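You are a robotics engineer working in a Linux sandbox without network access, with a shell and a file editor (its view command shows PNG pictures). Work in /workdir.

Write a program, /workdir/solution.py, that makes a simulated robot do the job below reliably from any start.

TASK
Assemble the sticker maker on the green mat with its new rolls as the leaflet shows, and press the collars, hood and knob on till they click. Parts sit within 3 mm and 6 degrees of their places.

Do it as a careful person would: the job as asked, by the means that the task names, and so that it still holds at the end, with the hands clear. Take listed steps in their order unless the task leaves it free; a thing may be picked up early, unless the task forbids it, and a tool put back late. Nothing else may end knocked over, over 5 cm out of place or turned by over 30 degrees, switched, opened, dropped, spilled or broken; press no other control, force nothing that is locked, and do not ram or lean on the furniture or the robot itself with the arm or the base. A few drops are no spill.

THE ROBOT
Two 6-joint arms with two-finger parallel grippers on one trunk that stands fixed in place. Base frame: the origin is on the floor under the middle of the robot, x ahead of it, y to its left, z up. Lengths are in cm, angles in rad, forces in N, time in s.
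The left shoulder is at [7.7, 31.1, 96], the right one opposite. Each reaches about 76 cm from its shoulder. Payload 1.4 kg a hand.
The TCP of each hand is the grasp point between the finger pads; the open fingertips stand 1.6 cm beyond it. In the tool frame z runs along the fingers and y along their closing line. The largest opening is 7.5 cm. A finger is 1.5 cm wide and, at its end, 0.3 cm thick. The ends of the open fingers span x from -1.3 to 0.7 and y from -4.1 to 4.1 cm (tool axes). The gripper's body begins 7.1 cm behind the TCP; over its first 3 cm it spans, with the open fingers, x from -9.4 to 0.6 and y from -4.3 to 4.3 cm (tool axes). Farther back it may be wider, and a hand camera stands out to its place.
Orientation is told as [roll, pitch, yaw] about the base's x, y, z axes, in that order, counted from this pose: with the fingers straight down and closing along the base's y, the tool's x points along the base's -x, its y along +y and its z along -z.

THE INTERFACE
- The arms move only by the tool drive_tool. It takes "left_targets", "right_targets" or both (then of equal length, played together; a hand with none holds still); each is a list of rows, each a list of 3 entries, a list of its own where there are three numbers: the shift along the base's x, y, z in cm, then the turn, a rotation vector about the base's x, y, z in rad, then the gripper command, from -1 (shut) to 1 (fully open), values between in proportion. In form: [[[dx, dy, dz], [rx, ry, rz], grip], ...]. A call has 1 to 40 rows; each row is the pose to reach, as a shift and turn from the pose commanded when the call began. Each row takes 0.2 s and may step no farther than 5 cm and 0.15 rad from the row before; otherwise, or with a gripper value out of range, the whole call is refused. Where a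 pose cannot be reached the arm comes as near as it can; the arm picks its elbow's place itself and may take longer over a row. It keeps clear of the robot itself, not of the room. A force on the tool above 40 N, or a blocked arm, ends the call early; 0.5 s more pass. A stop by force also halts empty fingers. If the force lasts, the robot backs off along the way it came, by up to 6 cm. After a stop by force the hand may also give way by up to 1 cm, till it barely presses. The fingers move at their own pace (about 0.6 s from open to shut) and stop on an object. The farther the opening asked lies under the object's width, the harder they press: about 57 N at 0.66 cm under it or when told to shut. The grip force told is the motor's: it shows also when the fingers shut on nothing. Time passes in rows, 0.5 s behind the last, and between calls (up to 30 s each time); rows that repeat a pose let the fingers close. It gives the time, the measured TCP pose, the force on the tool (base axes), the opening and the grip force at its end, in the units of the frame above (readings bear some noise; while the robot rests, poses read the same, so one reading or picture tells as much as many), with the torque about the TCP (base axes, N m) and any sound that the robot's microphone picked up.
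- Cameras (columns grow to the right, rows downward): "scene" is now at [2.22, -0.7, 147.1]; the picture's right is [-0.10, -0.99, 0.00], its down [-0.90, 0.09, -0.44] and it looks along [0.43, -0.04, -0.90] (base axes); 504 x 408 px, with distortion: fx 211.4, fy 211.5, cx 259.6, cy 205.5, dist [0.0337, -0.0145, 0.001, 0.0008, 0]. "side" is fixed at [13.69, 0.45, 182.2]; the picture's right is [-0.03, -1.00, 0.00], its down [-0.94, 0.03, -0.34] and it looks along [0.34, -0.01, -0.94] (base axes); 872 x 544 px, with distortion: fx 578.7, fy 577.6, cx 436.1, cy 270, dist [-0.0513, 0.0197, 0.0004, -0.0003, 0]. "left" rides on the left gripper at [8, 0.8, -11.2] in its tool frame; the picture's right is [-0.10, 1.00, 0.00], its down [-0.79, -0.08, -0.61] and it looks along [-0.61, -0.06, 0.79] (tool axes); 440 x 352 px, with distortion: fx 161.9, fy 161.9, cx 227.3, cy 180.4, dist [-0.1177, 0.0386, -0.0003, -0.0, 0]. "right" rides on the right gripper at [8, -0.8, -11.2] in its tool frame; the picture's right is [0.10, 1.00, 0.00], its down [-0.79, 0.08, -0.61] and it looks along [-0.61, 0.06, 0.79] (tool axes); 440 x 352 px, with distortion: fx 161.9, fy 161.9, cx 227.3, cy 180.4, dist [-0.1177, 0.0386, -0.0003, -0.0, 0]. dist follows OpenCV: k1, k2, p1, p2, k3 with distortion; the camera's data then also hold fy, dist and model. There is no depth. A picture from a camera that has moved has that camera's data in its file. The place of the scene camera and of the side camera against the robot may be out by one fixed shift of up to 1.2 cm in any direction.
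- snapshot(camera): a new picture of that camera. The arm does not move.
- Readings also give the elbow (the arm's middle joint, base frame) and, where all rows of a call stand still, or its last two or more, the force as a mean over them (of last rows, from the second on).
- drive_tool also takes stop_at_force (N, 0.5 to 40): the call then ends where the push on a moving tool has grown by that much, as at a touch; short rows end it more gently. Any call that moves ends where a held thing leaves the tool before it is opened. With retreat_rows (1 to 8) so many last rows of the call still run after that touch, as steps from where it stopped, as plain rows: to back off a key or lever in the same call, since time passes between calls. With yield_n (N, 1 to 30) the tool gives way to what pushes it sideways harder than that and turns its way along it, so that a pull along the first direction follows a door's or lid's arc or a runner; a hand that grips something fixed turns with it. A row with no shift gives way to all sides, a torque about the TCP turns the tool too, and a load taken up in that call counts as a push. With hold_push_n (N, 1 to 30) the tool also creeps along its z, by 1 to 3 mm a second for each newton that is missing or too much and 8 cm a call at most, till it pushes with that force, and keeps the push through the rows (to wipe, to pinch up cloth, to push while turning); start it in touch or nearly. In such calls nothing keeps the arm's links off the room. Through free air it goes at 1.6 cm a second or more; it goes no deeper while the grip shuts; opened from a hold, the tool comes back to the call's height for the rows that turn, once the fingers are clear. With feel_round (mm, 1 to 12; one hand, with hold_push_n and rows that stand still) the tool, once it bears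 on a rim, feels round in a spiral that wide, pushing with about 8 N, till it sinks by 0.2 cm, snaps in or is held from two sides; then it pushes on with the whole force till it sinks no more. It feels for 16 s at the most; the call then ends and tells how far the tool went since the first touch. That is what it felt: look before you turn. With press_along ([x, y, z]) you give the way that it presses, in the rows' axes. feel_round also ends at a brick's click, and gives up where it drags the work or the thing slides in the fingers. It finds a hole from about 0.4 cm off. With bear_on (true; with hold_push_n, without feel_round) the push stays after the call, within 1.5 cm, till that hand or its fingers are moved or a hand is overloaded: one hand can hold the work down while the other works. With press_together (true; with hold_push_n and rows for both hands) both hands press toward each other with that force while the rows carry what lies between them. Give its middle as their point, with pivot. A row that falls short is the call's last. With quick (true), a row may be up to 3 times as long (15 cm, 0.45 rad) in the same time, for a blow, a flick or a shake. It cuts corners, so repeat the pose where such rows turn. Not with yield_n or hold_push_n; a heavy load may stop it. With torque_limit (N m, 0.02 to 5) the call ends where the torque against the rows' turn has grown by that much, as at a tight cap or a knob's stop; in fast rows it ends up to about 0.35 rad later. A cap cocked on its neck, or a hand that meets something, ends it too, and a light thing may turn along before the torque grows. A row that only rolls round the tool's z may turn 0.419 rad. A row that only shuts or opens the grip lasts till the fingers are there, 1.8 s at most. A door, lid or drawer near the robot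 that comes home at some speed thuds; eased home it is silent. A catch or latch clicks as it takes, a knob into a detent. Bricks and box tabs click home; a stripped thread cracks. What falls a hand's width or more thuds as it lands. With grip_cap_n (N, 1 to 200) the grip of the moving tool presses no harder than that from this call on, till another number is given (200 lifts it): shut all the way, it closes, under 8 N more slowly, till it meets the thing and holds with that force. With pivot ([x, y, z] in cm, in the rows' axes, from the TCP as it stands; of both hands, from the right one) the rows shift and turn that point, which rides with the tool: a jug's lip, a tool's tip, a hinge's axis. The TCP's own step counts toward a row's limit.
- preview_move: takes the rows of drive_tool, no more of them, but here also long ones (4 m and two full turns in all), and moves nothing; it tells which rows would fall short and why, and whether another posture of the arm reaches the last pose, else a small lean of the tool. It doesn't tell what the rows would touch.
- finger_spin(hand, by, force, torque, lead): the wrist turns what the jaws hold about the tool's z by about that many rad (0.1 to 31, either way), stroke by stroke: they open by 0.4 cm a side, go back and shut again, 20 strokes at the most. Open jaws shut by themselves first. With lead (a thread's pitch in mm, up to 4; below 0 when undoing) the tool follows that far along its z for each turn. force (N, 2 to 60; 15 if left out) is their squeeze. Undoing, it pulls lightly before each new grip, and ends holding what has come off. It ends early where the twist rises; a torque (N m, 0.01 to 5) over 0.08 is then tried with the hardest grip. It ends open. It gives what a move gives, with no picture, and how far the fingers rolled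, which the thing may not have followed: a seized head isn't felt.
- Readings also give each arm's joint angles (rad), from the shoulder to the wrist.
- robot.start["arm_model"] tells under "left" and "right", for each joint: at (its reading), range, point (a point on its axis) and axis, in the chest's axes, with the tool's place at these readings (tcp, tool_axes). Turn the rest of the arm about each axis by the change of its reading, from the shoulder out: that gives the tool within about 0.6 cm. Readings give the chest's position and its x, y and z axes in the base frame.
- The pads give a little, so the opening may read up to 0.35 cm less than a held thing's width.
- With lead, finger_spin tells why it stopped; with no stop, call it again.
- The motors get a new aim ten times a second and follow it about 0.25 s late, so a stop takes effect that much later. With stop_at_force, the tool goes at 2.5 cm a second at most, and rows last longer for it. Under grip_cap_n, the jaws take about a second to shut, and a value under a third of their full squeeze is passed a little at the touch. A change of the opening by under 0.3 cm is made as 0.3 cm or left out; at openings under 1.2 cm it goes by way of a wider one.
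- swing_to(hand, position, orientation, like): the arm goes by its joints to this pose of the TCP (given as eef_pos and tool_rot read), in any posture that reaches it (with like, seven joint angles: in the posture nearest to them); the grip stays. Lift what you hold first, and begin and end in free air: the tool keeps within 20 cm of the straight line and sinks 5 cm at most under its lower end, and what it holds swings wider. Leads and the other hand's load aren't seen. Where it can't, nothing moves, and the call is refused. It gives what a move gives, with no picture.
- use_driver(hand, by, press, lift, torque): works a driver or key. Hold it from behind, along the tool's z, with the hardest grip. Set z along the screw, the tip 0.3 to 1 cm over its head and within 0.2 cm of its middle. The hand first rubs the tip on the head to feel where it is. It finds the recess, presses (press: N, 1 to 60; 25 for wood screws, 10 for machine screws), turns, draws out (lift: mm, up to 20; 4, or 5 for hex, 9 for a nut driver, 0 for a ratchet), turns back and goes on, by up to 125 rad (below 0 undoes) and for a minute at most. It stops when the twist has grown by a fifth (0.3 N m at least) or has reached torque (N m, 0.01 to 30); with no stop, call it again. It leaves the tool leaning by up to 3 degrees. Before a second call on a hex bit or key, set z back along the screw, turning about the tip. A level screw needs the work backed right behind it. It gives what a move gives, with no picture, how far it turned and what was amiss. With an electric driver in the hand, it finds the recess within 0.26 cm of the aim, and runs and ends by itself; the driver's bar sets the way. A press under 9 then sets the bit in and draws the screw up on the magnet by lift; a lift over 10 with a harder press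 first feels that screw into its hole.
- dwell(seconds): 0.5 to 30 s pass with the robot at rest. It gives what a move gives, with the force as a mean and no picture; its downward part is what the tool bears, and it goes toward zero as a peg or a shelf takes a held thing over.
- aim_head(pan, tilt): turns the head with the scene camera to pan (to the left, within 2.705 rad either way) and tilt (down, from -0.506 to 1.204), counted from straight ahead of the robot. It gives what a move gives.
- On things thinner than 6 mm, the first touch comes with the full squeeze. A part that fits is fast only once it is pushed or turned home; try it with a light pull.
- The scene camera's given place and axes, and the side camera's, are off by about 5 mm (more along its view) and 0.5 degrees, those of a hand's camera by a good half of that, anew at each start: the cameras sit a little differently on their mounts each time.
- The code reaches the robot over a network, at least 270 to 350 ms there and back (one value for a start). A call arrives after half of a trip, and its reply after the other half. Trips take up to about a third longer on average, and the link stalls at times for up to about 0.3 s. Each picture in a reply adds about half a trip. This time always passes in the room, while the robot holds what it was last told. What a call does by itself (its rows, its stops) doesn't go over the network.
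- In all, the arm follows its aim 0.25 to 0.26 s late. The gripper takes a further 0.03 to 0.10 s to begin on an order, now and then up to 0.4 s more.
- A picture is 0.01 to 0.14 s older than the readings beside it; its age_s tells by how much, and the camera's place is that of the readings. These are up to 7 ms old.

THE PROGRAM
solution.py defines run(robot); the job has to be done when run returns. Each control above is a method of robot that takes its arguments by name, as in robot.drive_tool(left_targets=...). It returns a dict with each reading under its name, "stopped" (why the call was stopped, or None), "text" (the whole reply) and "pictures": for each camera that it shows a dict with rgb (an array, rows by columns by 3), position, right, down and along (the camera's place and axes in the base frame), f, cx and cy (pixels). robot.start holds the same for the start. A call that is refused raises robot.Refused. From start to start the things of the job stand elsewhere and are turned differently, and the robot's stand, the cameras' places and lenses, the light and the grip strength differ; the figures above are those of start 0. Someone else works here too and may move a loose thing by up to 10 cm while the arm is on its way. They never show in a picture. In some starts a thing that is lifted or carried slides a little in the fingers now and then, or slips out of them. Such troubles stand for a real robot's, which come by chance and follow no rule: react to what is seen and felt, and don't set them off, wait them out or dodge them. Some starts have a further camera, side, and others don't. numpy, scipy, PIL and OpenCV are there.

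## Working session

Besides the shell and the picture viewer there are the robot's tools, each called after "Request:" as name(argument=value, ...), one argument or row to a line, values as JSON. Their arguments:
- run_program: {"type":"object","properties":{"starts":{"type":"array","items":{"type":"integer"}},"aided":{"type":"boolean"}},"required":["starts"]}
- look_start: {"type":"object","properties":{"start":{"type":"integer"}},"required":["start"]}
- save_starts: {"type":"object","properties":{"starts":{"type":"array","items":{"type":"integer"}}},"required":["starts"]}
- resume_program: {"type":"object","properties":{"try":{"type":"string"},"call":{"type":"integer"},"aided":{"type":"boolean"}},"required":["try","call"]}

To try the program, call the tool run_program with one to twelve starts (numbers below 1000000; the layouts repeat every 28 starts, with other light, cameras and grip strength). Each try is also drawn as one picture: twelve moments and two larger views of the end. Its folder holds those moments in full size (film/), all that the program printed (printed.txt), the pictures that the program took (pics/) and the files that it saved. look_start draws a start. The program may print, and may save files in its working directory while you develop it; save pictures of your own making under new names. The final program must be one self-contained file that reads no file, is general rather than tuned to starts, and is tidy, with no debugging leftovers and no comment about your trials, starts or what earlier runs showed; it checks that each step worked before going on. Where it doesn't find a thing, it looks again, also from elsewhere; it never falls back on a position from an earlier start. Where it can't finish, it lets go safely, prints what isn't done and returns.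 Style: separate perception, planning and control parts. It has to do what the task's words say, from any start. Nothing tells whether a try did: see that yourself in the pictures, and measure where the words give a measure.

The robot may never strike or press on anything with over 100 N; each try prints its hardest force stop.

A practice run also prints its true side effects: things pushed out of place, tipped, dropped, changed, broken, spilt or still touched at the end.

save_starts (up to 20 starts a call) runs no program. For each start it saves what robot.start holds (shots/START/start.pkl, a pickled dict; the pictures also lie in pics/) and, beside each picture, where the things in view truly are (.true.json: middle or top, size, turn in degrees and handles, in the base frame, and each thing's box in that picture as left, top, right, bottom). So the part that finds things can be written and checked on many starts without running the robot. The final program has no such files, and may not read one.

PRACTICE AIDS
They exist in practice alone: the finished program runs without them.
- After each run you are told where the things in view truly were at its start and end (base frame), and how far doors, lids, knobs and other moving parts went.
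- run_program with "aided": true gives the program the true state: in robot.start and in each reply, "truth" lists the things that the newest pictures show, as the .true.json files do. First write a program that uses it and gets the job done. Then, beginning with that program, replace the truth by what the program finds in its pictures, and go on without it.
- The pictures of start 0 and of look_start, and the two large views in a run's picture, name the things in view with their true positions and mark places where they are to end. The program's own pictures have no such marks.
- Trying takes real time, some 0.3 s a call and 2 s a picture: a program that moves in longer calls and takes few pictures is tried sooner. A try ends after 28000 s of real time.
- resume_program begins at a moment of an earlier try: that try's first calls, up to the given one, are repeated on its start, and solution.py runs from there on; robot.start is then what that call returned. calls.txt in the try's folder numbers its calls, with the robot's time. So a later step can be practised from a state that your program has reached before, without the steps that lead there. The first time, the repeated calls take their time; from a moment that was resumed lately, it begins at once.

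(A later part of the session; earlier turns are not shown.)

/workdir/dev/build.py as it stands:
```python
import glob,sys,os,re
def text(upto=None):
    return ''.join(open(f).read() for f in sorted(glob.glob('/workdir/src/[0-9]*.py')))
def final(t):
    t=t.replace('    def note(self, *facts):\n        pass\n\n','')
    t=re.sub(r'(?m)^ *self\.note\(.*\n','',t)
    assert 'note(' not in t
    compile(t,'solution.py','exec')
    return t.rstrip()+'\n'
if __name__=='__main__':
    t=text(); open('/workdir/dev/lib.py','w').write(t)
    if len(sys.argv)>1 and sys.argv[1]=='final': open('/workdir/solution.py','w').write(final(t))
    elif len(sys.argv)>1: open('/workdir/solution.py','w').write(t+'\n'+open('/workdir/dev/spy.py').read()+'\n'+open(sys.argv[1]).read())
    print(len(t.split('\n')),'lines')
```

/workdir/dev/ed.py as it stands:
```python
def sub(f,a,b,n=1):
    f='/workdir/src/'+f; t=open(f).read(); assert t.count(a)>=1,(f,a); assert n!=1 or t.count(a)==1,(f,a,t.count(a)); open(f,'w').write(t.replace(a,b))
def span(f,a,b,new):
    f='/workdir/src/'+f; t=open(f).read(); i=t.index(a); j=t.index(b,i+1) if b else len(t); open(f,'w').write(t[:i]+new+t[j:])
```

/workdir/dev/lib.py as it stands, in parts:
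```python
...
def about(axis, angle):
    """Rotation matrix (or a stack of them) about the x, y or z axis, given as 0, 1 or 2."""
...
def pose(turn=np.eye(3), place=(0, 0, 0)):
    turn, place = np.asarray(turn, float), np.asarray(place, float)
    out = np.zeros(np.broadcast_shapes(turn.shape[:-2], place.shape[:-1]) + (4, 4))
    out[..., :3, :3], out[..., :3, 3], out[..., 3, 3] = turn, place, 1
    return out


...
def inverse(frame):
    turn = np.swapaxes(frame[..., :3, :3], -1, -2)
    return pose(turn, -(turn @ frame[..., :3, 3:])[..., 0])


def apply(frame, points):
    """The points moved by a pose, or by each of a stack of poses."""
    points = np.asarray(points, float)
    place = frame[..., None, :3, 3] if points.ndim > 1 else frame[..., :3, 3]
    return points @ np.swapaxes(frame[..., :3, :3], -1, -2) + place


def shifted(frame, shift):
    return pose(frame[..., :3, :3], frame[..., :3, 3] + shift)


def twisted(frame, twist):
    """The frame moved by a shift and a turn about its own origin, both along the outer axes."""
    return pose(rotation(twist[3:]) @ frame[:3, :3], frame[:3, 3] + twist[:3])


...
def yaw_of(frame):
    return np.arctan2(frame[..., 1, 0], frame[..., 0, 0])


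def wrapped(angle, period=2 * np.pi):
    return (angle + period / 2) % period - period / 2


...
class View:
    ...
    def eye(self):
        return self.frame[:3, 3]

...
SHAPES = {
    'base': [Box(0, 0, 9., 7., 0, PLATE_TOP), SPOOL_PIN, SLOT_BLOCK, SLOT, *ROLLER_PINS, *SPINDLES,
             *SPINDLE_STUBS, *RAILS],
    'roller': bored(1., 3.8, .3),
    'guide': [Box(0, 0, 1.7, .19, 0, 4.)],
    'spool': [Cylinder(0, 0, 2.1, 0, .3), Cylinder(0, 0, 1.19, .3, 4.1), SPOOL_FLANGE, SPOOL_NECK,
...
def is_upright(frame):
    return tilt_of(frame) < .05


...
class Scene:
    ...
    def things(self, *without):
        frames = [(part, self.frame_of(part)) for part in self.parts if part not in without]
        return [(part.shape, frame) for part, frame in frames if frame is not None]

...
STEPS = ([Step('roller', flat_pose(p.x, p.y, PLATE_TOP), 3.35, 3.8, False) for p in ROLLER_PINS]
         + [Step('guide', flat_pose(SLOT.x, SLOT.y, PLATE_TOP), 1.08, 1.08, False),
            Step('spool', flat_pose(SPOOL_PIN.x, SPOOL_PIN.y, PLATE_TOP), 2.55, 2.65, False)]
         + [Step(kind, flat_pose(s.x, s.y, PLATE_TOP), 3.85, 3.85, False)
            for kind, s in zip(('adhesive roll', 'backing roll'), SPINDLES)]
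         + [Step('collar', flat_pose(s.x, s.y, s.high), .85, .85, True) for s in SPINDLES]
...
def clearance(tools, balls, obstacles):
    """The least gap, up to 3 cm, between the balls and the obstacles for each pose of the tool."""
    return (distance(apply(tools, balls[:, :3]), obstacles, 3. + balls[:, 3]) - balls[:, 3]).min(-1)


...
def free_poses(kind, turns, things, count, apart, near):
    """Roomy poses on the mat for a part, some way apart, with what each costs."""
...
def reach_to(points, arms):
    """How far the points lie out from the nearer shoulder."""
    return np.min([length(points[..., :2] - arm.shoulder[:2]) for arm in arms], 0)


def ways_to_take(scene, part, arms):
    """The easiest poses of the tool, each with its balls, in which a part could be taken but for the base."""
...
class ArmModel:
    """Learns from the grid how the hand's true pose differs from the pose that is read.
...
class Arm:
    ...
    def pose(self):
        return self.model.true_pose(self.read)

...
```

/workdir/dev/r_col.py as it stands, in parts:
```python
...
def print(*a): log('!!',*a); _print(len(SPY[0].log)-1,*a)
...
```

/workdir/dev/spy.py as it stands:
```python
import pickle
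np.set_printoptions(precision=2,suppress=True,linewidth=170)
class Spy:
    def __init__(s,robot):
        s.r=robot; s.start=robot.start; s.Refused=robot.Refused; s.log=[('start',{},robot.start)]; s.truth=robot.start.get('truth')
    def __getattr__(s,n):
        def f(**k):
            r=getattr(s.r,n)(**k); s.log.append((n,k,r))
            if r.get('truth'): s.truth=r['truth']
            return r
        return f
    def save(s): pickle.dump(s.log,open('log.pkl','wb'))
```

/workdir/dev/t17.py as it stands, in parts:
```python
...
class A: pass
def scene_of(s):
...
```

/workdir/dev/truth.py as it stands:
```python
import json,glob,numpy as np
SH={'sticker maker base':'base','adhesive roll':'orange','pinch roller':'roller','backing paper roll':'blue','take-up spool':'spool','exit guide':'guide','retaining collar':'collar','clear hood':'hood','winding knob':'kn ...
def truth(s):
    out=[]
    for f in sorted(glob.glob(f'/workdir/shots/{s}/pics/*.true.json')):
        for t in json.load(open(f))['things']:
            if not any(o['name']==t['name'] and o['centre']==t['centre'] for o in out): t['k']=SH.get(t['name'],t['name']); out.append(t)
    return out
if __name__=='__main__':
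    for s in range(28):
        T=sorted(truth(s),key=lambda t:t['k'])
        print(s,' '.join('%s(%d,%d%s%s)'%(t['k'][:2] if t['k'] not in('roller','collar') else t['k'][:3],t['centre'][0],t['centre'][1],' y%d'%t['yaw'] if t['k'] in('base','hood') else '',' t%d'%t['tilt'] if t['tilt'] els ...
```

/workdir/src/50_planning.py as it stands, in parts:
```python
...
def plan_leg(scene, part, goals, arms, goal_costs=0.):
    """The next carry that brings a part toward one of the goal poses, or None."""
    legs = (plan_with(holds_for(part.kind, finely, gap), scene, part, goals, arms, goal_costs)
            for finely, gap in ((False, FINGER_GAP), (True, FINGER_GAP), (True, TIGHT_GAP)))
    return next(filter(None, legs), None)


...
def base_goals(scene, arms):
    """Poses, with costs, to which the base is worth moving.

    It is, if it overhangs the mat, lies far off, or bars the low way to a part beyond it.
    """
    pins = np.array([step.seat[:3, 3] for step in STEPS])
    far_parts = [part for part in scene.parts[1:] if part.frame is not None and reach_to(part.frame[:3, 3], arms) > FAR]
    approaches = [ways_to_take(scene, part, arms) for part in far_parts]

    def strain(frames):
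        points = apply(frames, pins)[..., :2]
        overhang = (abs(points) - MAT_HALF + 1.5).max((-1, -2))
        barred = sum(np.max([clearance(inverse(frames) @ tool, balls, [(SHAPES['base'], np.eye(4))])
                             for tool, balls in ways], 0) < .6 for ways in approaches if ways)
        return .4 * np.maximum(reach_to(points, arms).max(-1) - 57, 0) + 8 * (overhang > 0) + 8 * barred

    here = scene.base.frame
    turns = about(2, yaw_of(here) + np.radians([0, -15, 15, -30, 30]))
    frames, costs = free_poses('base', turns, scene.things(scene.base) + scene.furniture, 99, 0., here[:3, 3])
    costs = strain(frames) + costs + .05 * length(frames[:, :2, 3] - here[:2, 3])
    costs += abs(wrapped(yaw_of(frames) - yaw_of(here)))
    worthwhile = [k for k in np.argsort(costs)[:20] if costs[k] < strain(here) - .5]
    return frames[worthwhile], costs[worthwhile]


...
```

```bash
cd /workdir/dev; cat > t90.py <<'EOF'
from t17 import *
A.mount=pose(np.eye(3),[8,0,-11.2])
def one(seed):
    s=9; rng=np.random.default_rng(seed); sc,arms,mat=scene_of(s); out=''
    m=shifted(mat,rng.normal(0,.35,3))
    for arm in arms: arm.model=ArmModel(arm.side,shifted(m,rng.normal(0,.15,3)))
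    sc.furniture[0]=(sc.furniture[0][0],shifted(sc.furniture[0][1],[rng.normal(0,.5),0,0]))
    for p in sc.parts:
        if not is_upright(p.frame): p.frame=twisted(p.frame,np.r_[rng.normal(0,[.1,.1,.06]),rng.normal(0,.025,3)])
    knob=[p for p in sc.parts if p.kind=='knob'][0]
    ways=ways_to_take(sc,knob,arms); here=sc.base.frame
    turns=about(2,yaw_of(here)+np.radians([0,-15,15,-30,30,-45,45,-60,60,90]))
    frames,costs=free_poses('base',turns,sc.things(sc.base)+sc.furniture,99,0.,here[:3,3])
    gap=np.max([clearance(inverse(frames)@t,b,[(SHAPES['base'],np.eye(4))]) for t,b in ways],0)
    pins=np.array([st.seat[:3,3] for st in STEPS]); pts=apply(frames,pins)[...,:2]
    out='%d ways %d, n %d: '%(seed,len(ways),len(frames))
    for k in np.argsort(-gap)[:10]: out+=' %s y%.0f g%.2f r%.0f;'%(frames[k,:2,3].round(),np.degrees(wrapped(yaw_of(frames[k])-yaw_of(here))),gap[k],reach_to(pts[k],arms).max())
    return out
if __name__=='__main__':
    from multiprocessing import Pool
    for o in Pool(2).imap(one,[8,9,0,1]): print(o,flush=True)
EOF
timeout 200 python t90.py
```

```text
8 ways 6, n 116:  [ -2. -12.] y-45 g3.00 r58; [  0. -10.] y-45 g1.04 r61; [ 4. -6.] y-60 g0.44 r66; [ 0. -8.] y-30 g0.43 r61; [ 8. 14.] y0 g-0.15 r62; [2. 0.] y0 g-0.16 r61; [4. 2.] y-30 g-0.16 r61; [2. 0.] y15 g-0.16 r62; [2. 0.] y90 g-0.16 r62; [4. 2.] y15 g-0.16 r63;
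9 ways 6, n 112:  [ -2. -12.] y-45 g3.00 r58; [  0. -10.] y-45 g1.04 r61; [ 4. -6.] y-60 g0.67 r66; [ 0. -8.] y-30 g0.51 r61; [2. 2.] y15 g-0.07 r61; [2. 0.] y0 g-0.07 r61; [4. 0.] y-30 g-0.07 r62; [2. 0.] y15 g-0.07 r62; [2. 0.] y-15 g-0.07 r60; [6. 2.] y-15 g-0.07 r63;
0 ways 2, n 113:  [ -2. -12.] y-45 g3.00 r58; [ 8. 14.] y0 g1.53 r62; [  0. -10.] y-45 g1.30 r61; [ 0. -8.] y-30 g0.72 r61; [ 4. -6.] y-60 g0.68 r66; [ 8. 12.] y0 g-0.40 r63; [ 0. -6.] y-15 g-0.42 r59; [ 2. -4.] y90 g-0.54 r63; [ 4. -4.] y90 g-0.54 r65; [ 8. 10.] y0 g-0.63 r63;
1 ways 5, n 115:  [ -2. -12.] y-45 g3.00 r58; [ 8. 14.] y0 g2.05 r62; [  0. -10.] y-45 g1.02 r61; [ 4. -6.] y-60 g0.45 r66; [ 0. -8.] y-30 g0.37 r61; [ 8. 12.] y0 g0.12 r63; [ 4. -6.] y-45 g-0.31 r65; [ 0. -6.] y-15 g-0.47 r59; [4. 6.] y-45 g-0.49 r61; [2. 0.] y0 g-0.49 r61;
```

```bash
cd /workdir/dev; cat > /tmp/e.py <<'EOF'
from ed import *
sub('50_planning.py',"np.radians([0, -15, 15, -30, 30]))\n    frames, costs = free_poses('base'","np.radians(np.arange(-45, 46, 15)))\n    frames, costs = free_poses('base'")
sub('50_planning.py',"    costs += abs(wrapped(yaw_of(frames) - yaw_of(here)))\n","    costs += 5 * wrapped(yaw_of(frames) - yaw_of(here)) ** 2\n")
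EOF
PYTHONPATH=. python /tmp/e.py; python build.py; cat > t91.py <<'EOF'
from t84 import *
def bg(s):
    sc,arms,mat=scene_of(s); t0=time.time()
    goals,costs=base_goals(sc,arms); leg=plan_leg(sc,sc.base,goals,arms,costs) if len(goals) else None
    return '%d:%s'%(s,'-' if not leg else '%s d%.0f'%(leg.put[:2,3].round(),np.degrees(wrapped(yaw_of(leg.put)-yaw_of(sc.base.frame)))))+(' NOLEG' if len(goals) and not leg else '')+' %.0fs'%(time.time()-t0)
if __name__=='__main__':
    from multiprocessing import Pool
    P=Pool(2)
    for o in P.imap(one,[(9,k) for k in (8,9,0,1)]): print(o,flush=True)
    print(' | '.join(P.map(bg,range(28))))
EOF
timeout 300 python t91.py
```

```text
2532 lines
9/8: B0[ -2. -12.] kno0 6s
9/9: B0[ -2. -12.] kno0 7s
9/0: B0[ 8. 14.] kno0 16s
9/1: B0[ 8. 14.] kno0 7s
0:[ 2. -4.] d15 1s | 1:- 1s | 2:- 0s | 3:[4. 6.] d0 1s | 4:- 3s | 5:[4. 4.] d0 1s | 6:[ 2. -2.] d0 1s | 7:- 1s | 8:[4. 4.] d0 0s | 9:[ 8. 14.] d0 1s | 10:[4. 0.] d0 0s | 11:- 1s | 12:- 0s | 13:- 2s | 14:- 0s | 15:- 1s | 16:- 2s | 17:- 0s | 18:- 1s | 19:[-2.  6.] d15 1s | 20:- 0s | 21:[0. 2.] d0 1s | 22:- 1s | 23:- 1s | 24:- 0s | 25:[0. 0.] d15 0s | 26:- 0s | 27:[ 6. -2.] d0 0s
```

```bash
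cd /workdir/dev; python build.py final; cp ../solution.py solution_062.py; awk 'length>120' ../solution.py; grep -nE "truth|open\(|pickle|start [0-9]|trial|debug|TODO|\.note" ../solution.py; python -m pyflakes ../solution.py 2>&1 | head; head -20 ../solution.py; wc -l ../solution.py; grep -n "count_no_click" -A6 ../solution.py | head -30
```

```text
2532 lines
python3.13: No module named pyflakes
"""Assembles the sticker maker on the green mat, in the order of its leaflet.

Lengths are in cm and angles in rad. The world frame is the mat's: its origin is the middle of
the mat's top, x points away from the robot, y to the robot's left and z up. The mat's printed
grid tells where a hand's camera truly is, which the readings of the soft arms do not.
"""
from collections import namedtuple
from copy import copy
from functools import lru_cache, partial
from itertools import product

import cv2
import numpy as np
from scipy.spatial.transform import Rotation


# =============================================================================================
# Geometry
# =============================================================================================

2513 ../solution.py
1932:    def count_no_click(self):
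1933-        """A collar looks the same from both ends, but clicks only the right way up."""
1934-        self.part.failed_presses += 1
1935-        if self.part.kind == 'collar' and self.part.failed_presses % 2 == 0:
1936-            print('The collar seems to be upside down.')
1937-            self.frame, self.origin = turned_over('collar', self.frame), turned_over('collar', self.origin)
1938-
--
2257:        self.load.count_no_click()
2258-        return False
2259-
2260-    def slide_home(self, step, seat):
2261-        """Takes a threaded part down and lets go; tells whether it is seen to sit."""
2262-        arm, load = self.arm, self.load
2263-        for force in (3, 7, 11):
```

Request:
run_program(
  starts=[101,102,103,104,105,106,107,108,109,110,111,112],
)

```text
start 101: the program ran to its end; ended at 1169 s after 611 calls; force stops 2, the hardest at 56 N; side effects: none; picture: runs/062_start101/film.png
truly, at the start (base frame, cm): sticker maker base middle [42.9, 0.2, 77.8], turned 93.0 degrees; adhesive roll middle [30.4, 13.9, 76.8], turned -152.0 degrees; pinch roller middle [21.5, 3.1, 75.0], turned -89.0 degrees; backing paper roll middle [45.5, 29.8, 76.8], turned 99.0 degrees; pinch roller middle [24.6, 10.3, 76.8], turned 1.0 degrees; take-up spool middle [61.5, 22.5, 76.1], turned -93.0 degrees; exit guide middle [29.5, -3.0, 76.9], turned -90.0 degrees; retaining collar middle [56.4, 32.0, 75.2], turned 125.0 degrees; retaining collar middle [39.8, 21.4, 75.4], turned -109.0 degrees; clear hood middle [44.1, -21.5, 78.5], turned -107.0 degrees; winding knob middle [24.2, -16.7, 75.8], turned 111.0 degrees; green project board middle [40.0, 3.0, 74.9], turned -90.0 degrees; sticker maker leaflet middle [71.5, -5.2,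 87.3], turned -89.0 degrees
truly, at the end (base frame, cm): sticker maker base middle [42.9, 0.2, 77.8], turned 93.0 degrees; adhesive roll middle [39.8, -5.1, 77.8], turned -169.0 degrees; pinch roller middle [41.7, 1.3, 77.8], turned -17.0 degrees; backing paper roll middle [46.5, -4.7, 77.8], turned 63.0 degrees; pinch roller middle [43.9, 1.4, 77.8], turned -52.0 degrees; take-up spool middle [39.1, 5.5, 79.2], turned 33.0 degrees; exit guide middle [44.1, 5.9, 77.9], turned -87.0 degrees; retaining collar middle [39.8, -5.0, 80.3], turned 99.0 degrees; retaining collar middle [46.4, -4.6, 80.3], turned -126.0 degrees; clear hood middle [42.9, 0.2, 79.6], turned 93.0 degrees; winding knob middle [39.1, 5.5, 82.3], turned 143.0 degrees
Note: the hand does not get to the roller.
Note: the right hand was stopped (stopped in row 3 (right hand): the force on the tool passed its limit at 56 N (the readings are from after the stop) (hand on the robot's body); the commanded pose is now the measured one).
Note: the right hand was stopped (stopped in row 3 (right hand): the force on the tool passed its limit at 54 N (the readings are from after the stop) (hand on the robot's body); the commanded pose is now the measured one).
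The spool is no longer where it was.
Note: the spool has been moved.
Note: the right hand was stopped (stopped in row 5 (right hand): the held thing left the tool; the commanded pose is now the measured one).
Note: the hood slipped out of the fingers.
The sticker maker is assembled.

start 102: the program ran to its end; ended at 909 s after 468 calls; force stops 0; side effects: none; picture: runs/062_start102/film.png
truly, at the start (base frame, cm): sticker maker base middle [53.5, 3.0, 77.8], turned -90.0 degrees; adhesive roll middle [58.0, 28.5, 76.8], turned -90.0 degrees; pinch roller middle [53.0, 25.2, 76.8], turned -117.0 degrees; backing paper roll middle [55.0, 17.8, 76.8], turned -169.0 degrees; pinch roller middle [41.8, 14.4, 76.8], turned 44.0 degrees; take-up spool middle [57.1, 41.6, 76.1], turned -12.0 degrees; exit guide middle [39.5, -3.0, 76.9], turned -90.0 degrees; retaining collar middle [66.4, 24.1, 75.1], turned -54.0 degrees; retaining collar middle [36.4, 28.0, 75.4], turned -145.0 degrees; clear hood middle [55.4, -22.6, 78.5], turned 113.0 degrees; winding knob middle [33.4, 9.7, 75.6], turned -108.0 degrees; green project board middle [50.0, 3.0, 74.9], turned -90.0 degrees
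truly, at the end (base frame, cm): sticker maker base middle [53.4, 3.0, 77.8], turned -90.0 degrees; adhesive roll middle [56.8, 7.9, 77.8], turned -117.0 degrees; pinch roller middle [54.5, 1.8, 77.8], turned -156.0 degrees; backing paper roll middle [50.1, 8.0, 77.8], turned 172.0 degrees; pinch roller middle [52.4, 1.8, 77.8], turned 62.0 degrees; take-up spool middle [56.9, -2.5, 79.2], turned 176.0 degrees; exit guide middle [51.8, -2.6, 77.9], turned -90.0 degrees; retaining collar middle [56.8, 8.0, 80.3], turned -22.0 degrees; retaining collar middle [50.2, 8.0, 80.3], turned -169.0 degrees; clear hood middle [53.4, 3.0, 79.6], turned -90.0 degrees; winding knob middle [56.9, -2.5, 82.3], turned 164.0 degrees
Note: the collar is not to be seen from here.
The sticker maker is assembled.

start 103: the program ran to its end; ended at 740 s after 407 calls; force stops 0; side effects: none; picture: runs/062_start103/film.png
truly, at the start (base frame, cm): sticker maker base middle [61.8, -3.6, 77.8], turned 34.0 degrees; adhesive roll middle [62.3, 29.3, 76.6], turned -49.0 degrees; pinch roller middle [38.1, 7.5, 76.8], turned -90.0 degrees; backing paper roll middle [43.4, 24.2, 76.8], turned -97.0 degrees; pinch roller middle [66.2, 20.6, 76.8], turned 48.0 degrees; take-up spool middle [56.5, 20.5, 78.2], turned -132.0 degrees; exit guide middle [43.3, -10.9, 76.9], turned -90.0 degrees; retaining collar middle [49.0, 25.8, 75.4], turned 85.0 degrees; retaining collar middle [56.9, 14.6, 75.4], turned 2.0 degrees; clear hood middle [57.8, -27.4, 78.5], turned -15.0 degrees; winding knob middle [39.0, -10.8, 75.8], turned -153.0 degrees; green project board middle [53.8, -4.9, 74.9], turned -90.0 degrees
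truly, at the end (base frame, cm): sticker maker base middle [51.7, 1.4, 77.8], turned 49.0 degrees; adhesive roll middle [45.8, -0.3, 77.8], turned -49.0 degrees; pinch roller middle [51.6, 2.9, 77.8], turned -93.0 degrees; backing paper roll middle [50.8, -4.6, 77.8], turned -132.0 degrees; pinch roller middle [53.2, 1.6, 77.8], turned 17.0 degrees; take-up spool middle [52.7, 7.8, 79.2], turned -166.0 degrees; exit guide middle [56.5, 4.6, 77.9], turned -131.0 degrees; retaining collar middle [45.9, -0.3, 80.3], turned 45.0 degrees; retaining collar middle [50.9, -4.6, 80.3], turned -44.0 degrees; clear hood middle [51.6, 1.3, 79.6], turned 49.0 degrees; winding knob middle [52.7, 7.8, 82.3], turned -119.0 degrees
The sticker maker is assembled.

start 104: the program ran to its end; ended at 895 s after 462 calls; force stops 0; side effects: none; picture: runs/062_start104/film.png
truly, at the start (base frame, cm): sticker maker base middle [46.1, -1.3, 77.8], turned 60.0 degrees; adhesive roll middle [47.0, 26.9, 76.8], turned 6.0 degrees; pinch roller middle [36.5, -19.5, 76.8], turned -12.0 degrees; backing paper roll middle [55.3, 19.4, 76.8], turned -55.0 degrees; pinch roller middle [31.7, 11.4, 76.8], turned -43.0 degrees; take-up spool middle [38.7, 21.0, 78.2], turned 126.0 degrees; exit guide middle [29.5, -8.0, 76.9], turned -90.0 degrees; retaining collar middle [30.9, 25.9, 75.4], turned -162.0 degrees; retaining collar middle [23.6, 8.0, 75.2], turned -95.0 degrees; clear hood middle [46.0, -24.2, 78.5], turned -90.0 degrees; winding knob middle [29.9, -16.1, 75.8], turned 37.0 degrees; green project board middle [40.0, -2.0, 74.9], turned -90.0 degrees
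truly, at the end (base frame, cm): sticker maker base middle [46.0, -1.3, 77.8], turned 60.0 degrees; adhesive roll middle [40.6, -4.0, 77.8], turned -34.0 degrees; pinch roller middle [47.5, -0.8, 77.8], turned -47.0 degrees; backing paper roll middle [46.3, -7.3, 77.8], turned -84.0 degrees; pinch roller middle [45.7, 0.3, 77.8], turned -47.0 degrees; take-up spool middle [45.7, 5.2, 79.2], turned 98.0 degrees; exit guide middle [50.0, 2.9, 77.9], turned -120.0 degrees; retaining collar middle [46.3, -7.3, 80.3], turned -145.0 degrees; retaining collar middle [40.6, -4.0, 80.3], turned 75.0 degrees; clear hood middle [46.0, -1.3, 79.6], turned 60.0 degrees; winding knob middle [45.7, 5.2, 82.3], turned 75.0 degrees
Note: the collar is not to be seen from here.
Note: the collar is not to be seen from here.
Note: the collar is not to be seen from here.
Note: the collar is not to be seen from here.
Note: the hand does not get to the collar.
The sticker maker is assembled.

start 105: the program ran to its end; ended at 733 s after 403 calls; force stops 0; side effects: none; picture: runs/062_start105/film.png
truly, at the start (base frame, cm): sticker maker base middle [55.3, 4.7, 77.8], turned -40.0 degrees; adhesive roll middle [64.4, 33.1, 76.8], turned -55.0 degrees; pinch roller middle [38.8, 33.8, 76.8], turned 79.0 degrees; backing paper roll middle [58.0, 19.5, 76.8], turned -90.0 degrees; pinch roller middle [36.3, 24.3, 76.8], turned -168.0 degrees; take-up spool middle [46.2, 32.0, 78.2], turned -7.0 degrees; exit guide middle [39.5, -3.0, 76.9], turned -90.0 degrees; retaining collar middle [53.2, 27.9, 75.4], turned 96.0 degrees; retaining collar middle [39.5, 28.8, 75.4], turned -117.0 degrees; clear hood middle [56.0, -19.2, 78.5], turned -90.0 degrees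; winding knob middle [39.7, 15.8, 75.8], turned -159.0 degrees; green project board middle [50.0, 3.0, 74.9], turned -90.0 degrees
truly, at the end (base frame, cm): sticker maker base middle [50.0, 4.9, 77.8], turned -40.0 degrees; adhesive roll middle [48.3, 10.7, 77.8], turned -82.0 degrees; pinch roller middle [50.2, 3.4, 77.8], turned -106.0 degrees; backing paper roll middle [44.0, 5.6, 77.8], turned -56.0 degrees; pinch roller middle [51.6, 5.0, 77.8], turned -79.0 degrees; take-up spool middle [56.4, 4.0, 79.2], turned -41.0 degrees; exit guide middle [53.2, 0.0, 77.9], turned -40.0 degrees; retaining collar middle [48.3, 10.7, 80.3], turned 84.0 degrees; retaining collar middle [44.0, 5.7, 80.3], turned -138.0 degrees; clear hood middle [50.0, 5.0, 79.6], turned -40.0 degrees; winding knob middle [56.4, 4.0, 82.3], turned -173.0 degrees
The collar is no longer where it was.
Note: the collar has been moved.
The sticker maker is assembled.

start 106: the program ran to its end; ended at 811 s after 414 calls; force stops 0; side effects: none; picture: runs/062_start106/film.png
truly, at the start (base frame, cm): sticker maker base middle [53.7, -12.7, 77.8], turned -91.0 degrees; adhesive roll middle [66.2, 11.5, 76.8], turned -21.0 degrees; pinch roller middle [40.0, -13.2, 76.8], turned 157.0 degrees; backing paper roll middle [62.0, 1.7, 76.8], turned 12.0 degrees; pinch roller middle [38.7, -1.5, 76.8], turned 1.0 degrees; take-up spool middle [46.6, 17.9, 78.2], turned -16.0 degrees; exit guide middle [39.6, -18.3, 76.9], turned -91.0 degrees; retaining collar middle [61.5, 18.4, 75.4], turned -28.0 degrees; retaining collar middle [35.1, 3.7, 75.4], turned -151.0 degrees; clear hood middle [55.7, -34.9, 78.5], turned -91.0 degrees; winding knob middle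 [40.8, -40.4, 75.8], turned 19.0 degrees; green project board middle [50.2, -12.6, 74.9], turned -91.0 degrees
truly, at the end (base frame, cm): sticker maker base middle [53.6, -12.6, 77.8], turned -91.0 degrees; adhesive roll middle [57.0, -7.7, 77.8], turned -43.0 degrees; pinch roller middle [52.6, -13.8, 77.8], turned 129.0 degrees; backing paper roll middle [50.4, -7.5, 77.8], turned 41.0 degrees; pinch roller middle [54.6, -13.8, 77.8], turned -21.0 degrees; take-up spool middle [57.0, -18.1, 79.2], turned -65.0 degrees; exit guide middle [51.9, -18.1, 77.9], turned -91.0 degrees; retaining collar middle [50.4, -7.5, 80.3], turned -100.0 degrees; retaining collar middle [57.0, -7.6, 80.3], turned -143.0 degrees; clear hood middle [53.6, -12.6, 79.6], turned -91.0 degrees; winding knob middle [57.0, -18.1, 82.3], turned 44.0 degrees
The roller is no longer where it was.
Note: the roller has been moved.
Note: the base is not where it was.
The sticker maker is assembled.

start 107: the program ran to its end; ended at 764 s after 403 calls; force stops 0; side effects: none; picture: runs/062_start107/film.png
truly, at the start (base frame, cm): sticker maker base middle [53.2, -1.9, 77.8], turned -92.0 degrees; adhesive roll middle [44.2, 21.3, 76.8], turned -9.0 degrees; pinch roller middle [52.6, 12.3, 76.8], turned -127.0 degrees; backing paper roll middle [58.6, 20.4, 76.8], turned 118.0 degrees; pinch roller middle [63.5, 5.7, 76.8], turned 116.0 degrees; take-up spool middle [45.6, 31.1, 78.2], turned 90.0 degrees; exit guide middle [39.0, -7.3, 76.9], turned -92.0 degrees; retaining collar middle [42.1, 9.2, 75.4], turned 138.0 degrees; retaining collar middle [34.0, 23.0, 75.0], turned -86.0 degrees; clear hood middle [51.8, -28.1, 78.5], turned -107.0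 degrees; winding knob middle [41.8, -13.5, 75.8], turned 50.0 degrees; green project board middle [49.7, -1.7, 74.9], turned -92.0 degrees
truly, at the end (base frame, cm): sticker maker base middle [53.1, -1.8, 77.8], turned -92.0 degrees; adhesive roll middle [56.6, 3.1, 77.8], turned -31.0 degrees; pinch roller middle [54.2, -3.0, 77.8], turned -142.0 degrees; backing paper roll middle [50.1, 3.4, 77.8], turned 94.0 degrees; pinch roller middle [52.0, -2.9, 77.8], turned 133.0 degrees; take-up spool middle [56.3, -7.4, 79.2], turned 20.0 degrees; exit guide middle [51.3, -7.3, 77.9], turned -92.0 degrees; retaining collar middle [56.6, 3.1, 80.3], turned 146.0 degrees; retaining collar middle [50.0, 3.4, 80.3], turned -119.0 degrees; clear hood middle [53.1, -1.8, 79.6], turned -93.0 degrees; winding knob middle [56.3, -7.4, 82.3], turned 21.0 degrees
The sticker maker is assembled.

start 108: the program ran to its end; ended at 798 s after 428 calls; force stops 0; side effects: none; picture: runs/062_start108/film.png
truly, at the start (base frame, cm): sticker maker base middle [48.5, 7.1, 77.8], turned -88.0 degrees; adhesive roll middle [55.7, 26.5, 76.8], turned 20.0 degrees; pinch roller middle [39.4, 18.3, 76.8], turned -159.0 degrees; backing paper roll middle [46.2, 41.5, 76.5], turned 94.0 degrees; pinch roller middle [37.7, 36.2, 76.8], turned -111.0 degrees; take-up spool middle [30.6, 34.7, 78.2], turned -138.0 degrees; exit guide middle [34.7, 0.6, 76.9], turned -88.0 degrees; retaining collar middle [39.7, -10.0, 75.4], turned -131.0 degrees; retaining collar middle [55.4, 33.2, 75.4], turned -43.0 degrees; clear hood middle [51.8, -15.0, 78.5], turned -88.0 degrees; winding knob middle [33.5, -6.9, 75.8], turned 53.0 degrees; green project board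 middle [45.0, 7.0, 74.9], turned -88.0 degrees
truly, at the end (base frame, cm): sticker maker base middle [48.4, 7.0, 77.8], turned -88.0 degrees; adhesive roll middle [51.6, 12.2, 77.8], turned 0.0 degrees; pinch roller middle [49.6, 5.9, 77.8], turned -158.0 degrees; backing paper roll middle [45.0, 12.0, 77.8], turned -8.0 degrees; pinch roller middle [47.4, 5.8, 77.8], turned -122.0 degrees; take-up spool middle [52.1, 1.7, 79.2], turned -76.0 degrees; exit guide middle [47.1, 1.4, 77.9], turned -88.0 degrees; retaining collar middle [45.0, 11.9, 80.3], turned -109.0 degrees; retaining collar middle [51.6, 12.2, 80.3], turned -64.0 degrees; clear hood middle [48.5, 7.1, 79.6], turned -88.0 degrees; winding knob middle [52.1, 1.7, 82.3], turned 77.0 degrees
Note: the hood is not where it was.
The sticker maker is assembled.

start 109: the program ran to its end; ended at 872 s after 477 calls; force stops 0; side effects: none; picture: runs/062_start109/film.png
truly, at the start (base frame, cm): sticker maker base middle [65.8, -3.4, 77.8], turned 83.0 degrees; adhesive roll middle [62.8, 27.5, 76.8], turned -5.0 degrees; pinch roller middle [36.5, 21.2, 75.0], turned 94.0 degrees; backing paper roll middle [59.8, 11.7, 76.8], turned -26.0 degrees; pinch roller middle [53.9, 26.3, 76.8], turned -25.0 degrees; take-up spool middle [44.9, 25.3, 78.2], turned -84.0 degrees; exit guide middle [44.5, -8.7, 76.9], turned -91.0 degrees; retaining collar middle [42.1, 14.3, 75.4], turned -140.0 degrees; retaining collar middle [46.2, -12.8, 75.4], turned -179.0 degrees; clear hood middle [51.3, -26.6, 78.5], turned -99.0 degrees; winding knob middle [39.4, -4.1, 75.8], turned 90.0 degrees; green project board middle [55.1, -2.9, 74.9], turned -91.0 degrees
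truly, at the end (base frame, cm): sticker maker base middle [54.5, -1.1, 77.8], turned 83.0 degrees; adhesive roll middle [50.7, -5.7, 77.8], turned -41.0 degrees; pinch roller middle [55.7, -0.1, 77.8], turned -13.0 degrees; backing paper roll middle [57.1, -6.4, 77.8], turned -26.0 degrees; pinch roller middle [53.6, 0.2, 77.8], turned -52.0 degrees; take-up spool middle [51.8, 4.7, 79.2], turned -106.0 degrees; exit guide middle [56.8, 4.3, 77.9], turned -97.0 degrees; retaining collar middle [57.2, -6.5, 80.3], turned -142.0 degrees; retaining collar middle [50.6, -5.7, 80.3], turned 133.0 degrees; clear hood middle [54.5, -1.1, 79.6], turned 83.0 degrees; winding knob middle [51.8, 4.7, 82.3], turned 110.0 degrees
The sticker maker is assembled.

start 110: the program ran to its end; ended at 882 s after 482 calls; force stops 0; side effects: none; picture: runs/062_start110/film.png
truly, at the start (base frame, cm): sticker maker base middle [48.4, -3.5, 77.8], turned -88.0 degrees; adhesive roll middle [46.3, 26.6, 76.8], turned -137.0 degrees; pinch roller middle [32.9, 1.2, 76.8], turned 94.0 degrees; backing paper roll middle [61.0, 15.5, 76.6], turned -174.0 degrees; pinch roller middle [62.2, 21.1, 75.0], turned 87.0 degrees; take-up spool middle [29.4, -5.4, 78.2], turned 17.0 degrees; exit guide middle [34.6, -10.0, 76.9], turned -88.0 degrees; retaining collar middle [54.5, 12.2, 75.4], turned 164.0 degrees; retaining collar middle [46.7, 19.1, 75.4], turned -107.0 degrees; clear hood middle [53.4, -26.7, 78.5], turned -7.0 degrees; winding knob middle [60.7, -11.7, 75.8], turned -131.0 degrees; green project board middle [44.9, -3.6, 74.9], turned -88.0 degrees
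truly, at the end (base frame, cm): sticker maker base middle [48.1, -3.7, 77.8], turned -88.0 degrees; adhesive roll middle [51.3, 1.5, 77.8], turned -171.0 degrees; pinch roller middle [49.3, -4.8, 77.8], turned 72.0 degrees; backing paper roll middle [44.6, 1.2, 77.8], turned 126.0 degrees; pinch roller middle [47.1, -4.9, 77.8], turned 22.0 degrees; take-up spool middle [51.8, -9.0, 79.2], turned -23.0 degrees; exit guide middle [46.8, -9.3, 77.9], turned -88.0 degrees; retaining collar middle [44.7, 1.2, 80.3], turned 151.0 degrees; retaining collar middle [51.3, 1.5, 80.3], turned -123.0 degrees; clear hood middle [48.2, -3.6, 79.6], turned -88.0 degrees; winding knob middle [51.8, -9.0, 82.3], turned -84.0 degrees
The sticker maker is assembled.

start 111: the program ran to its end; ended at 861 s after 452 calls; force stops 0; side effects: none; picture: runs/062_start111/film.png
truly, at the start (base frame, cm): sticker maker base middle [52.1, 3.8, 77.6], turned -1.0 degrees; adhesive roll middle [57.0, 20.7, 76.6], turned -25.0 degrees; pinch roller middle [30.1, 30.5, 76.8], turned -76.0 degrees; backing paper roll middle [38.2, 25.5, 76.8], turned -6.0 degrees; pinch roller middle [43.9, 21.3, 76.8], turned -15.0 degrees; take-up spool middle [47.5, 14.6, 78.2], turned 166.0 degrees; exit guide middle [29.5, -3.0, 76.9], turned -90.0 degrees; retaining collar middle [55.5, 33.3, 75.4], turned 78.0 degrees; retaining collar middle [25.6, 25.4, 75.4], turned 44.0 degrees; clear hood middle [45.8, -23.1, 78.5], turned 94.0 degrees; winding knob middle [23.1, -14.0, 75.5], turned -65.0 degrees; green project board middle [40.0, 3.0, 74.9], turned -90.0 degrees
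truly, at the end (base frame, cm): sticker maker base middle [46.2, 0.9, 77.8], turned -1.0 degrees; adhesive roll middle [41.3, 4.3, 77.8], turned -71.0 degrees; pinch roller middle [47.4, -0.1, 77.8], turned -169.0 degrees; backing paper roll middle [41.2, -2.3, 77.8], turned -41.0 degrees; pinch roller middle [47.4, 1.9, 77.8], turned -72.0 degrees; take-up spool middle [51.8, 4.2, 79.2], turned 152.0 degrees; exit guide middle [51.8, -0.7, 77.9], turned 180.0 degrees; retaining collar middle [41.2, 4.3, 80.3], turned 38.0 degrees; retaining collar middle [41.2, -2.3, 80.3], turned -84.0 degrees; clear hood middle [46.2, 0.9, 79.6], turned 0.0 degrees; winding knob middle [51.8, 4.2, 82.3], turned 31.0 degrees
The adhesive roll is no longer where it was.
The sticker maker is assembled.

start 112: the program ran to its end; ended at 962 s after 503 calls; force stops 0; side effects: none; picture: runs/062_start112/film.png
truly, at the start (base frame, cm): sticker maker base middle [62.2, -4.1, 77.8], turned -16.0 degrees; adhesive roll middle [55.5, 19.4, 76.8], turned -180.0 degrees; pinch roller middle [39.9, -4.6, 76.8], turned -124.0 degrees; backing paper roll middle [47.7, 11.1, 76.8], turned -178.0 degrees; pinch roller middle [68.1, 18.9, 76.8], turned 40.0 degrees; take-up spool middle [47.0, 27.4, 78.2], turned -85.0 degrees; exit guide middle [44.5, -8.0, 76.9], turned -90.0 degrees; retaining collar middle [38.3, 25.3, 75.0], turned -49.0 degrees; retaining collar middle [39.5, 14.7, 75.4], turned 162.0 degrees; clear hood middle [61.0, -24.2, 78.5], turned -90.0 degrees; winding knob middle [41.4, -18.8, 75.8], turned -122.0 degrees; green project board middle [55.0, -2.0, 74.9], turned -90.0 degrees
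truly, at the end (base frame, cm): sticker maker base middle [57.5, -6.2, 77.8], turned -2.0 degrees; adhesive roll middle [52.6, -2.7, 77.8], turned 116.0 degrees; pinch roller middle [58.7, -5.1, 77.8], turned -40.0 degrees; backing paper roll middle [52.3, -9.3, 77.8], turned -172.0 degrees; pinch roller middle [58.6, -7.2, 77.8], turned 76.0 degrees; take-up spool middle [63.1, -2.9, 79.2], turned -80.0 degrees; exit guide middle [63.0, -7.9, 77.9], turned 177.0 degrees; retaining collar middle [52.5, -2.7, 80.3], turned -160.0 degrees; retaining collar middle [52.3, -9.3, 80.3], turned 114.0 degrees; clear hood middle [57.4, -6.1, 79.6], turned -2.0 degrees; winding knob middle [63.1, -2.9, 82.3], turned -97.0 degrees
Note: the right hand was stopped (stopped in row 5 (right hand): the held thing left the tool; the commanded pose is now the measured one).
Note: the roller slipped out of the fingers.
Note: the left hand was stopped (stopped in row 6 (left hand): the held thing left the tool; the commanded pose is now the measured one).
Note: the adhesive roll slipped out of the fingers.
The sticker maker is assembled.
```

```bash
cd /workdir/runs/062_start101; ls; ls pics | wc -l; cat printed.txt | cut -c1-200; grep -n -i "stop" calls.txt | cut -c1-260 | head; head -c 600 calls.txt; cat ../../src/60_arm.py
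```

```text
calls.txt
film
film.png
pics
printed.txt
solution.py
420
Note: the hand does not get to the roller.
Note: the right hand was stopped (stopped in row 3 (right hand): the force on the tool passed its limit at 56 N (the readings are from after the stop) (hand on the robot's body); the commanded pose is
Note: the right hand was stopped (stopped in row 3 (right hand): the force on the tool passed its limit at 54 N (the readings are from after the stop) (hand on the robot's body); the commanded pose is
The spool is no longer where it was.
Note: the spool has been moved.
Note: the right hand was stopped (stopped in row 5 (right hand): the held thing left the tool; the commanded pose is now the measured one).
Note: the hood slipped out of the fingers.
The sticker maker is assembled.
1 3.9 s drive_tool
2 8.2 s drive_tool
3 8.5 s snapshot
4 12.8 s drive_tool
5 13.1 s snapshot
6 15.9 s drive_tool
7 16.2 s snapshot
8 20.9 s drive_tool
9 21.2 s snapshot
10 28.5 s drive_tool
11 28.8 s snapshot
12 32.4 s drive_tool
13 32.8 s snapshot
14 35.8 s drive_tool
15 36.1 s snapshot
16 40.6 s drive_tool
17 40.9 s snapshot
18 46.6 s drive_tool
19 50.2 s drive_tool
20 50.5 s snapshot
21 53.4 s drive_tool
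22 53.7 s snapshot
23 58.3 s drive_tool
24 58.6 s snapshot
25 65.9 s drive_tool
26 66.2 s snapshot
27 69.9 s drive_tool
28 70.2 s snapshot
29 73.2 s drive_tool
30 73.5 s snapshot
31 78.0 s 
# =============================================================================================
# Control: one arm
# =============================================================================================

ROW_SHIFT, ROW_TURN, MOST_ROWS = 4.5, .135, 38
CORRECTION = .7  # the arm tends to overshoot in small moves
SHAKE = np.array([.016, 0, -.016, .026, .026, .026])  # rad, enough to overcome the joints' friction
JOINT_STIFFNESS = 100 * np.array([80., 80., 80., 10., 10., 10.])  # N cm per rad


class Mishap(Exception):
    """Something did not go as planned."""


class Stopped(Mishap):
    """A move was ended early by a force or a blocked arm."""


class Impasse(Exception):
    """There is no way to go on with the job."""


class ArmModel:
    """Learns from the grid how the hand's true pose differs from the pose that is read.

    The state holds joint offsets, sag under gravity, offsets of the tool and of the robot's
    base, and a remainder that fades as the arm moves on.
    """

    LOCAL = np.array([.08] * 3 + [.003] * 3)
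    SPREAD = np.r_[[.03] * 6, [3e-4] * 4, [.2] * 3, [.004] * 3, [1.3] * 3, [.01, .01, .015], LOCAL]

    def __init__(self, side, mat):
        self.side, self.from_base = side, inverse(mat)
        self.state, self.covariance = np.zeros(len(self.SPREAD)), np.diag(self.SPREAD ** 2)
        self.last = None

    def nearness(self, read):
        if self.last is None:
            return 0.
        moved = twist_between(self.last, read)
        return np.exp(-(length(moved[:3]) / 15) ** 2 - (length(moved[3:]) / .6) ** 2)

    def features(self, read):
        jac = jacobian(joints_for(read, self.side), self.side)
        jac = np.kron(np.eye(2), self.from_base[:3, :3]) @ jac
        nominal = self.from_base @ read
        world = np.eye(6)
        world[:3, 3:] = np.cross(np.eye(3), nominal[:3, 3]).T
        return np.c_[jac, jac[:, 1:5] * jac[2, 1:5], np.kron(np.eye(2), nominal[:3, :3]), world,
                     np.eye(6) * self.nearness(read)]

    def true_pose(self, read):
        return twisted(self.from_base @ read, self.features(read) @ self.state)

    def read_pose(self, true):
        read = inverse(self.from_base) @ true
        for _ in range(3):
            read = inverse(self.from_base) @ twisted(self.from_base @ read, twist_between(self.true_pose(read), true))
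        return read

    def joints(self, true):
        """Roughly the joint readings for a true pose or a stack of them."""
        offset = pose(rotation(self.state[19:22]), self.state[16:19])
        return joints_for(inverse(offset @ self.from_base) @ true, self.side) - self.state[:6]

    def margin(self, true):
        """The joints' room at a true pose or a stack, both as they are read and as the links stand."""
        q = self.joints(true)
        links = pose(self.from_base[:3, :3].T @ true[..., :3, :3], forward(q, self.side)[..., :3, 3])
        return np.minimum(joint_margin(q), joint_margin(joints_for(links, self.side)))

    def rough_pose(self, q):
        offset = pose(rotation(self.state[19:22]), self.state[16:19])
        return offset @ self.from_base @ forward(q + self.state[:6], self.side)

    def doubt(self, read):
        rows = self.features(read)[:2]
        return np.sqrt(np.diag(rows @ self.covariance @ rows.T).max() + .2 ** 2)

    def learn(self, read, true, spread):
        fade = np.r_[np.ones(len(self.state) - 6), np.full(6, self.nearness(read))]
        self.state *= fade
        self.covariance *= np.outer(fade, fade)
        self.covariance[-6:, -6:] += np.diag(self.LOCAL ** 2 * (1.3 - fade[-1] ** 2))
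        self.last = read
        rows = self.features(read)
        surprise = twist_between(self.from_base @ read, true) - rows @ self.state
        expected = np.diag(rows @ self.covariance @ rows.T) + spread ** 2
        self.covariance[-6:, -6:] += np.diag(np.maximum(surprise ** 2 - 9 * expected, 0))
        gain = self.covariance @ rows.T @ np.linalg.inv(rows @ self.covariance @ rows.T + np.diag(spread ** 2))
        self.state += gain @ surprise
        self.covariance -= gain @ rows @ self.covariance


class Arm:
    """Moves one hand to poses given in the mat's frame and takes its pictures."""

    def __init__(self, robot, name):
        self.robot, self.name, self.side = robot, name, SIDES[name]
        self.grip, self.load, self.clicks = 1., None, 0
        self.mat_colour, self.tints = None, []
        self.shunned = []  # poses at which something has gone amiss
        self.take(robot.start)
        view = View(robot.start['pictures'][name])
        self.told_mount = inverse(self.read) @ view.told
        self.mount = fit_mount(self.told_mount, [view], self.width)[0]
        self.model = ArmModel(self.side, np.eye(4))

    def take(self, reply):
        turn = Rotation.from_euler('xyz', reply[self.name + '_tool_rot']).as_matrix()
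        self.read = pose(turn @ FINGERS_DOWN, reply[self.name + '_eef_pos'])
        self.width = reply[self.name + '_grip_width']
        heard = ' '.join(line for line in reply.get('text', '').splitlines() if line.startswith('heard'))
        self.clicks += heard.count('snap') + heard.count('click') - heard.count('pop')

    @property
    def pose(self):
        return self.model.true_pose(self.read)

    @property
    def shoulder(self):
        return apply(self.model.from_base, shoulder(self.side))

    def drive(self, twists):
        """Plays shifts and turns, given along the base's axes from the commanded pose."""
        rows = [[list(map(float, t[:3])), list(map(float, t[3:])), self.grip] for t in twists]
        try:
            reply = self.robot.drive_tool(**{self.name + '_targets': rows})
        except self.robot.Refused as refusal:
            raise Mishap('a move was refused (%s)' % refusal)
        self.take(reply)
        if reply['stopped']:
            raise Stopped('the %s hand was stopped (%s)' % (self.name, reply['stopped']))

    def follow(self, reads):
        """Goes through read poses that lie close to one another; tells whether it got to their end."""
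        start = self.read
        while len(reads):
            twists = []
            for read in reads[:MOST_ROWS]:
                twists.append(twist_between(start, read))
                if length(twists[-1][3:]) > 2.6:
                    break
            self.drive(twists)
            start, reads = reads[len(twists) - 1], reads[len(twists):]
            if length(start[:3, 3] - self.read[:3, 3]) > 3:
                return False
        return True

    def way_to(self, goal):
        return twist_between(self.read, self.model.read_pose(goal))

    def shift(self, twist, step, rests=2):
        """A straight move, with rows at its end in which the arm comes to rest."""
        count = int(max(length(twist[:3]) / step, length(twist[3:]) / ROW_TURN)) + 1
        self.follow([twisted(self.read, twist * min((k + 1) / count, 1)) for k in range(count + rests)])

    def move(self, goal, step=2.):
        self.shift(self.way_to(goal), step)

    def steer(self, goal, down):
        """Goes down by so much, and makes up for what the hand lies beside the goal."""
        twist = CORRECTION * self.way_to(goal)
        twist[2] = -down
        self.shift(twist, max(length(twist[:3]) / 3.5, .01) if down < .35 else .3)

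    def peck(self, goal, down, shake):
        """Lifts the hand off what it bears on and sets it down anew, nearer to the goal and lower by so much.

        A shake in between has the joints come to rest from the same side each time.
        """
        q = joints_for(self.read, self.side)
        aside = twist_between(forward(q, self.side), forward(within_limits(q + shake * SHAKE), self.side))
        twist = CORRECTION * self.way_to(goal)
        twist[2] = -down
        lifts = [1.] * 7 + [.75, .55, .38, .23, .11, .04, 0, 0]
        asides = [0, 1, 1, .6, .3, .1] + [0] * 9
        rows = np.outer(lifts, np.r_[2.4 * UP, 0, 0, 0]) + np.outer(asides, aside) + twist
        self.drive([np.r_[1.5 * UP, 0, 0, 0], *rows])

    def lean(self, twist):
        """Changes the command of a hand that bears on something; tells whether the push still stands."""
        count = int(max(length(twist[:3]) / ROW_SHIFT, length(twist[3:]) / ROW_TURN, 2)) + 1
        try:
            self.drive(np.outer(np.minimum(np.arange(1, count + 2) / count, 1), twist))
        except Stopped:
            return False
        return True

    def settle(self, goal, within, tries):
        """Corrects the pose, as the soft joints come to rest beside their aim. Tells what is left.

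        It gives up where the hand comes no nearer, as something may be in its way.
        """
        offs = []
        while True:
            twist = twist_between(self.pose, goal)
            off = max(length(twist[:2]), .5 * abs(twist[2]), 7 * length(twist[3:]))
            if off < within or len(offs) == tries or len(offs) > 1 and off > max(.5, .7 * offs[-1]):
                return off
            offs.append(off)
            self.shift(self.way_to(goal) * (1 if off > .3 else CORRECTION), .8)

    def swing(self, goals):
        """A move by the joints through several poses, easing in and out lest the arm ring."""
        joints = [joints_for(self.read, self.side)]
        joints += [within_limits(joints_for(self.model.read_pose(goal), self.side)) for goal in goals]
        rows, shares = [self.read], np.linspace(0, 1, 101)
        for start, goal in zip(joints[:-1], joints[1:]):
            fine = forward(start + np.outer(shares, goal - start), self.side)
            steps = np.maximum(length(np.diff(fine[:, :3, 3], axis=0)) / ROW_SHIFT,
                               length(rotvec(fine[1:, :3, :3] @ inverse(fine[:-1])[:, :3, :3])) / ROW_TURN)
            way = np.r_[0, np.cumsum(steps)]
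            if way[-1] > .02:
                time = np.linspace(0, 1, int(way[-1] * 1.5) + 4)[1:]
                gone = np.interp(way[-1] * time ** 2 * (3 - 2 * time), way, shares)
                rows += list(forward(start + np.outer(gone, goal - start), self.side))
        return self.follow(rows[1:] + rows[-1:] * 2)

    def lead_for(self, force, point):
        """How far the command must lead the hand to push straight down at a point, as the joints give."""
        q = joints_for(self.read, self.side)
        jac = jacobian(q, self.side).T
        arm = self.model.from_base[:3, :3].T @ (point - self.pose[:3, 3])
        torques = -force * (jac[:, :3] + np.cross(jac[:, 3:], arm))[:, 2]
        return twist_between(self.read, forward(within_limits(q + torques / JOINT_STIFFNESS), self.side))

    def aim_opening(self, opening):
        """The fingers go to this opening with the next move."""
        self.grip = float(np.clip(2 * opening / FULL_OPENING - 1, -1, 1))

    def set_opening(self, opening):
        self.aim_opening(opening)
        self.drive([np.zeros(6)])

    def snapshot(self, doubt, things):
        """A picture with the camera's expected pose, and the pose that the grid gives, or None."""
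        view = View(self.robot.snapshot(camera=self.name)['pictures'][self.name])
        self.read = view.told @ inverse(self.told_mount)
        view.block_hand(self.mount, self.width)
        view.block_trunk()
        view.frame = self.pose @ self.mount
        self.tints += mat_tints(view, np.zeros(3), MAT_HALF - 3)
        view.balance(self.tints)
        view.taken = silhouette(view, things)
        view.tinted = view.taken & ~silhouette(view, [(opaque(shape), frame) for shape, frame in things])
        fit, lead = register_on_grid(view, doubt) or (None, 0)
        sure = lead > 4 and length(twist_between(view.frame, fit.frame)[3:]) < .03 + .1 * doubt
        return view, fit if sure else None

    def look(self, things):
        """A picture, placed by the grid if it can be. One that surprises is taken again after a rest."""
        def surprises(fit):
            return length((fit.frame @ inverse(self.mount) - self.pose)[:3, 3]) > 2.2 * doubt

        doubt = self.model.doubt(self.read)
        view, fit = self.snapshot(doubt, things)
        if not fit or surprises(fit):
            self.take(self.robot.dwell(seconds=1.))
            view, fit = self.snapshot(max(doubt, .4), things)
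        if fit and (fit.share > .8 or not surprises(fit)):
            spread = np.repeat([.02 + length(fit.spread[:3]), .001 + length(fit.spread[3:])], 3)
            self.model.learn(self.read, fit.frame @ inverse(self.mount), spread)
            view.frame, view.on_grid = fit.frame, True
        green = mat_and_wood(cv2.medianBlur(view.rgb, 3))[0] & ~view.blocked
        if green.sum() > 1500 or self.mat_colour is None:
            self.mat_colour = np.median(view.rgb[green], 0) if green.any() else np.array([90., 125, 100])
        view.labels = colour_labels(view, self.mat_colour)
        return view
```

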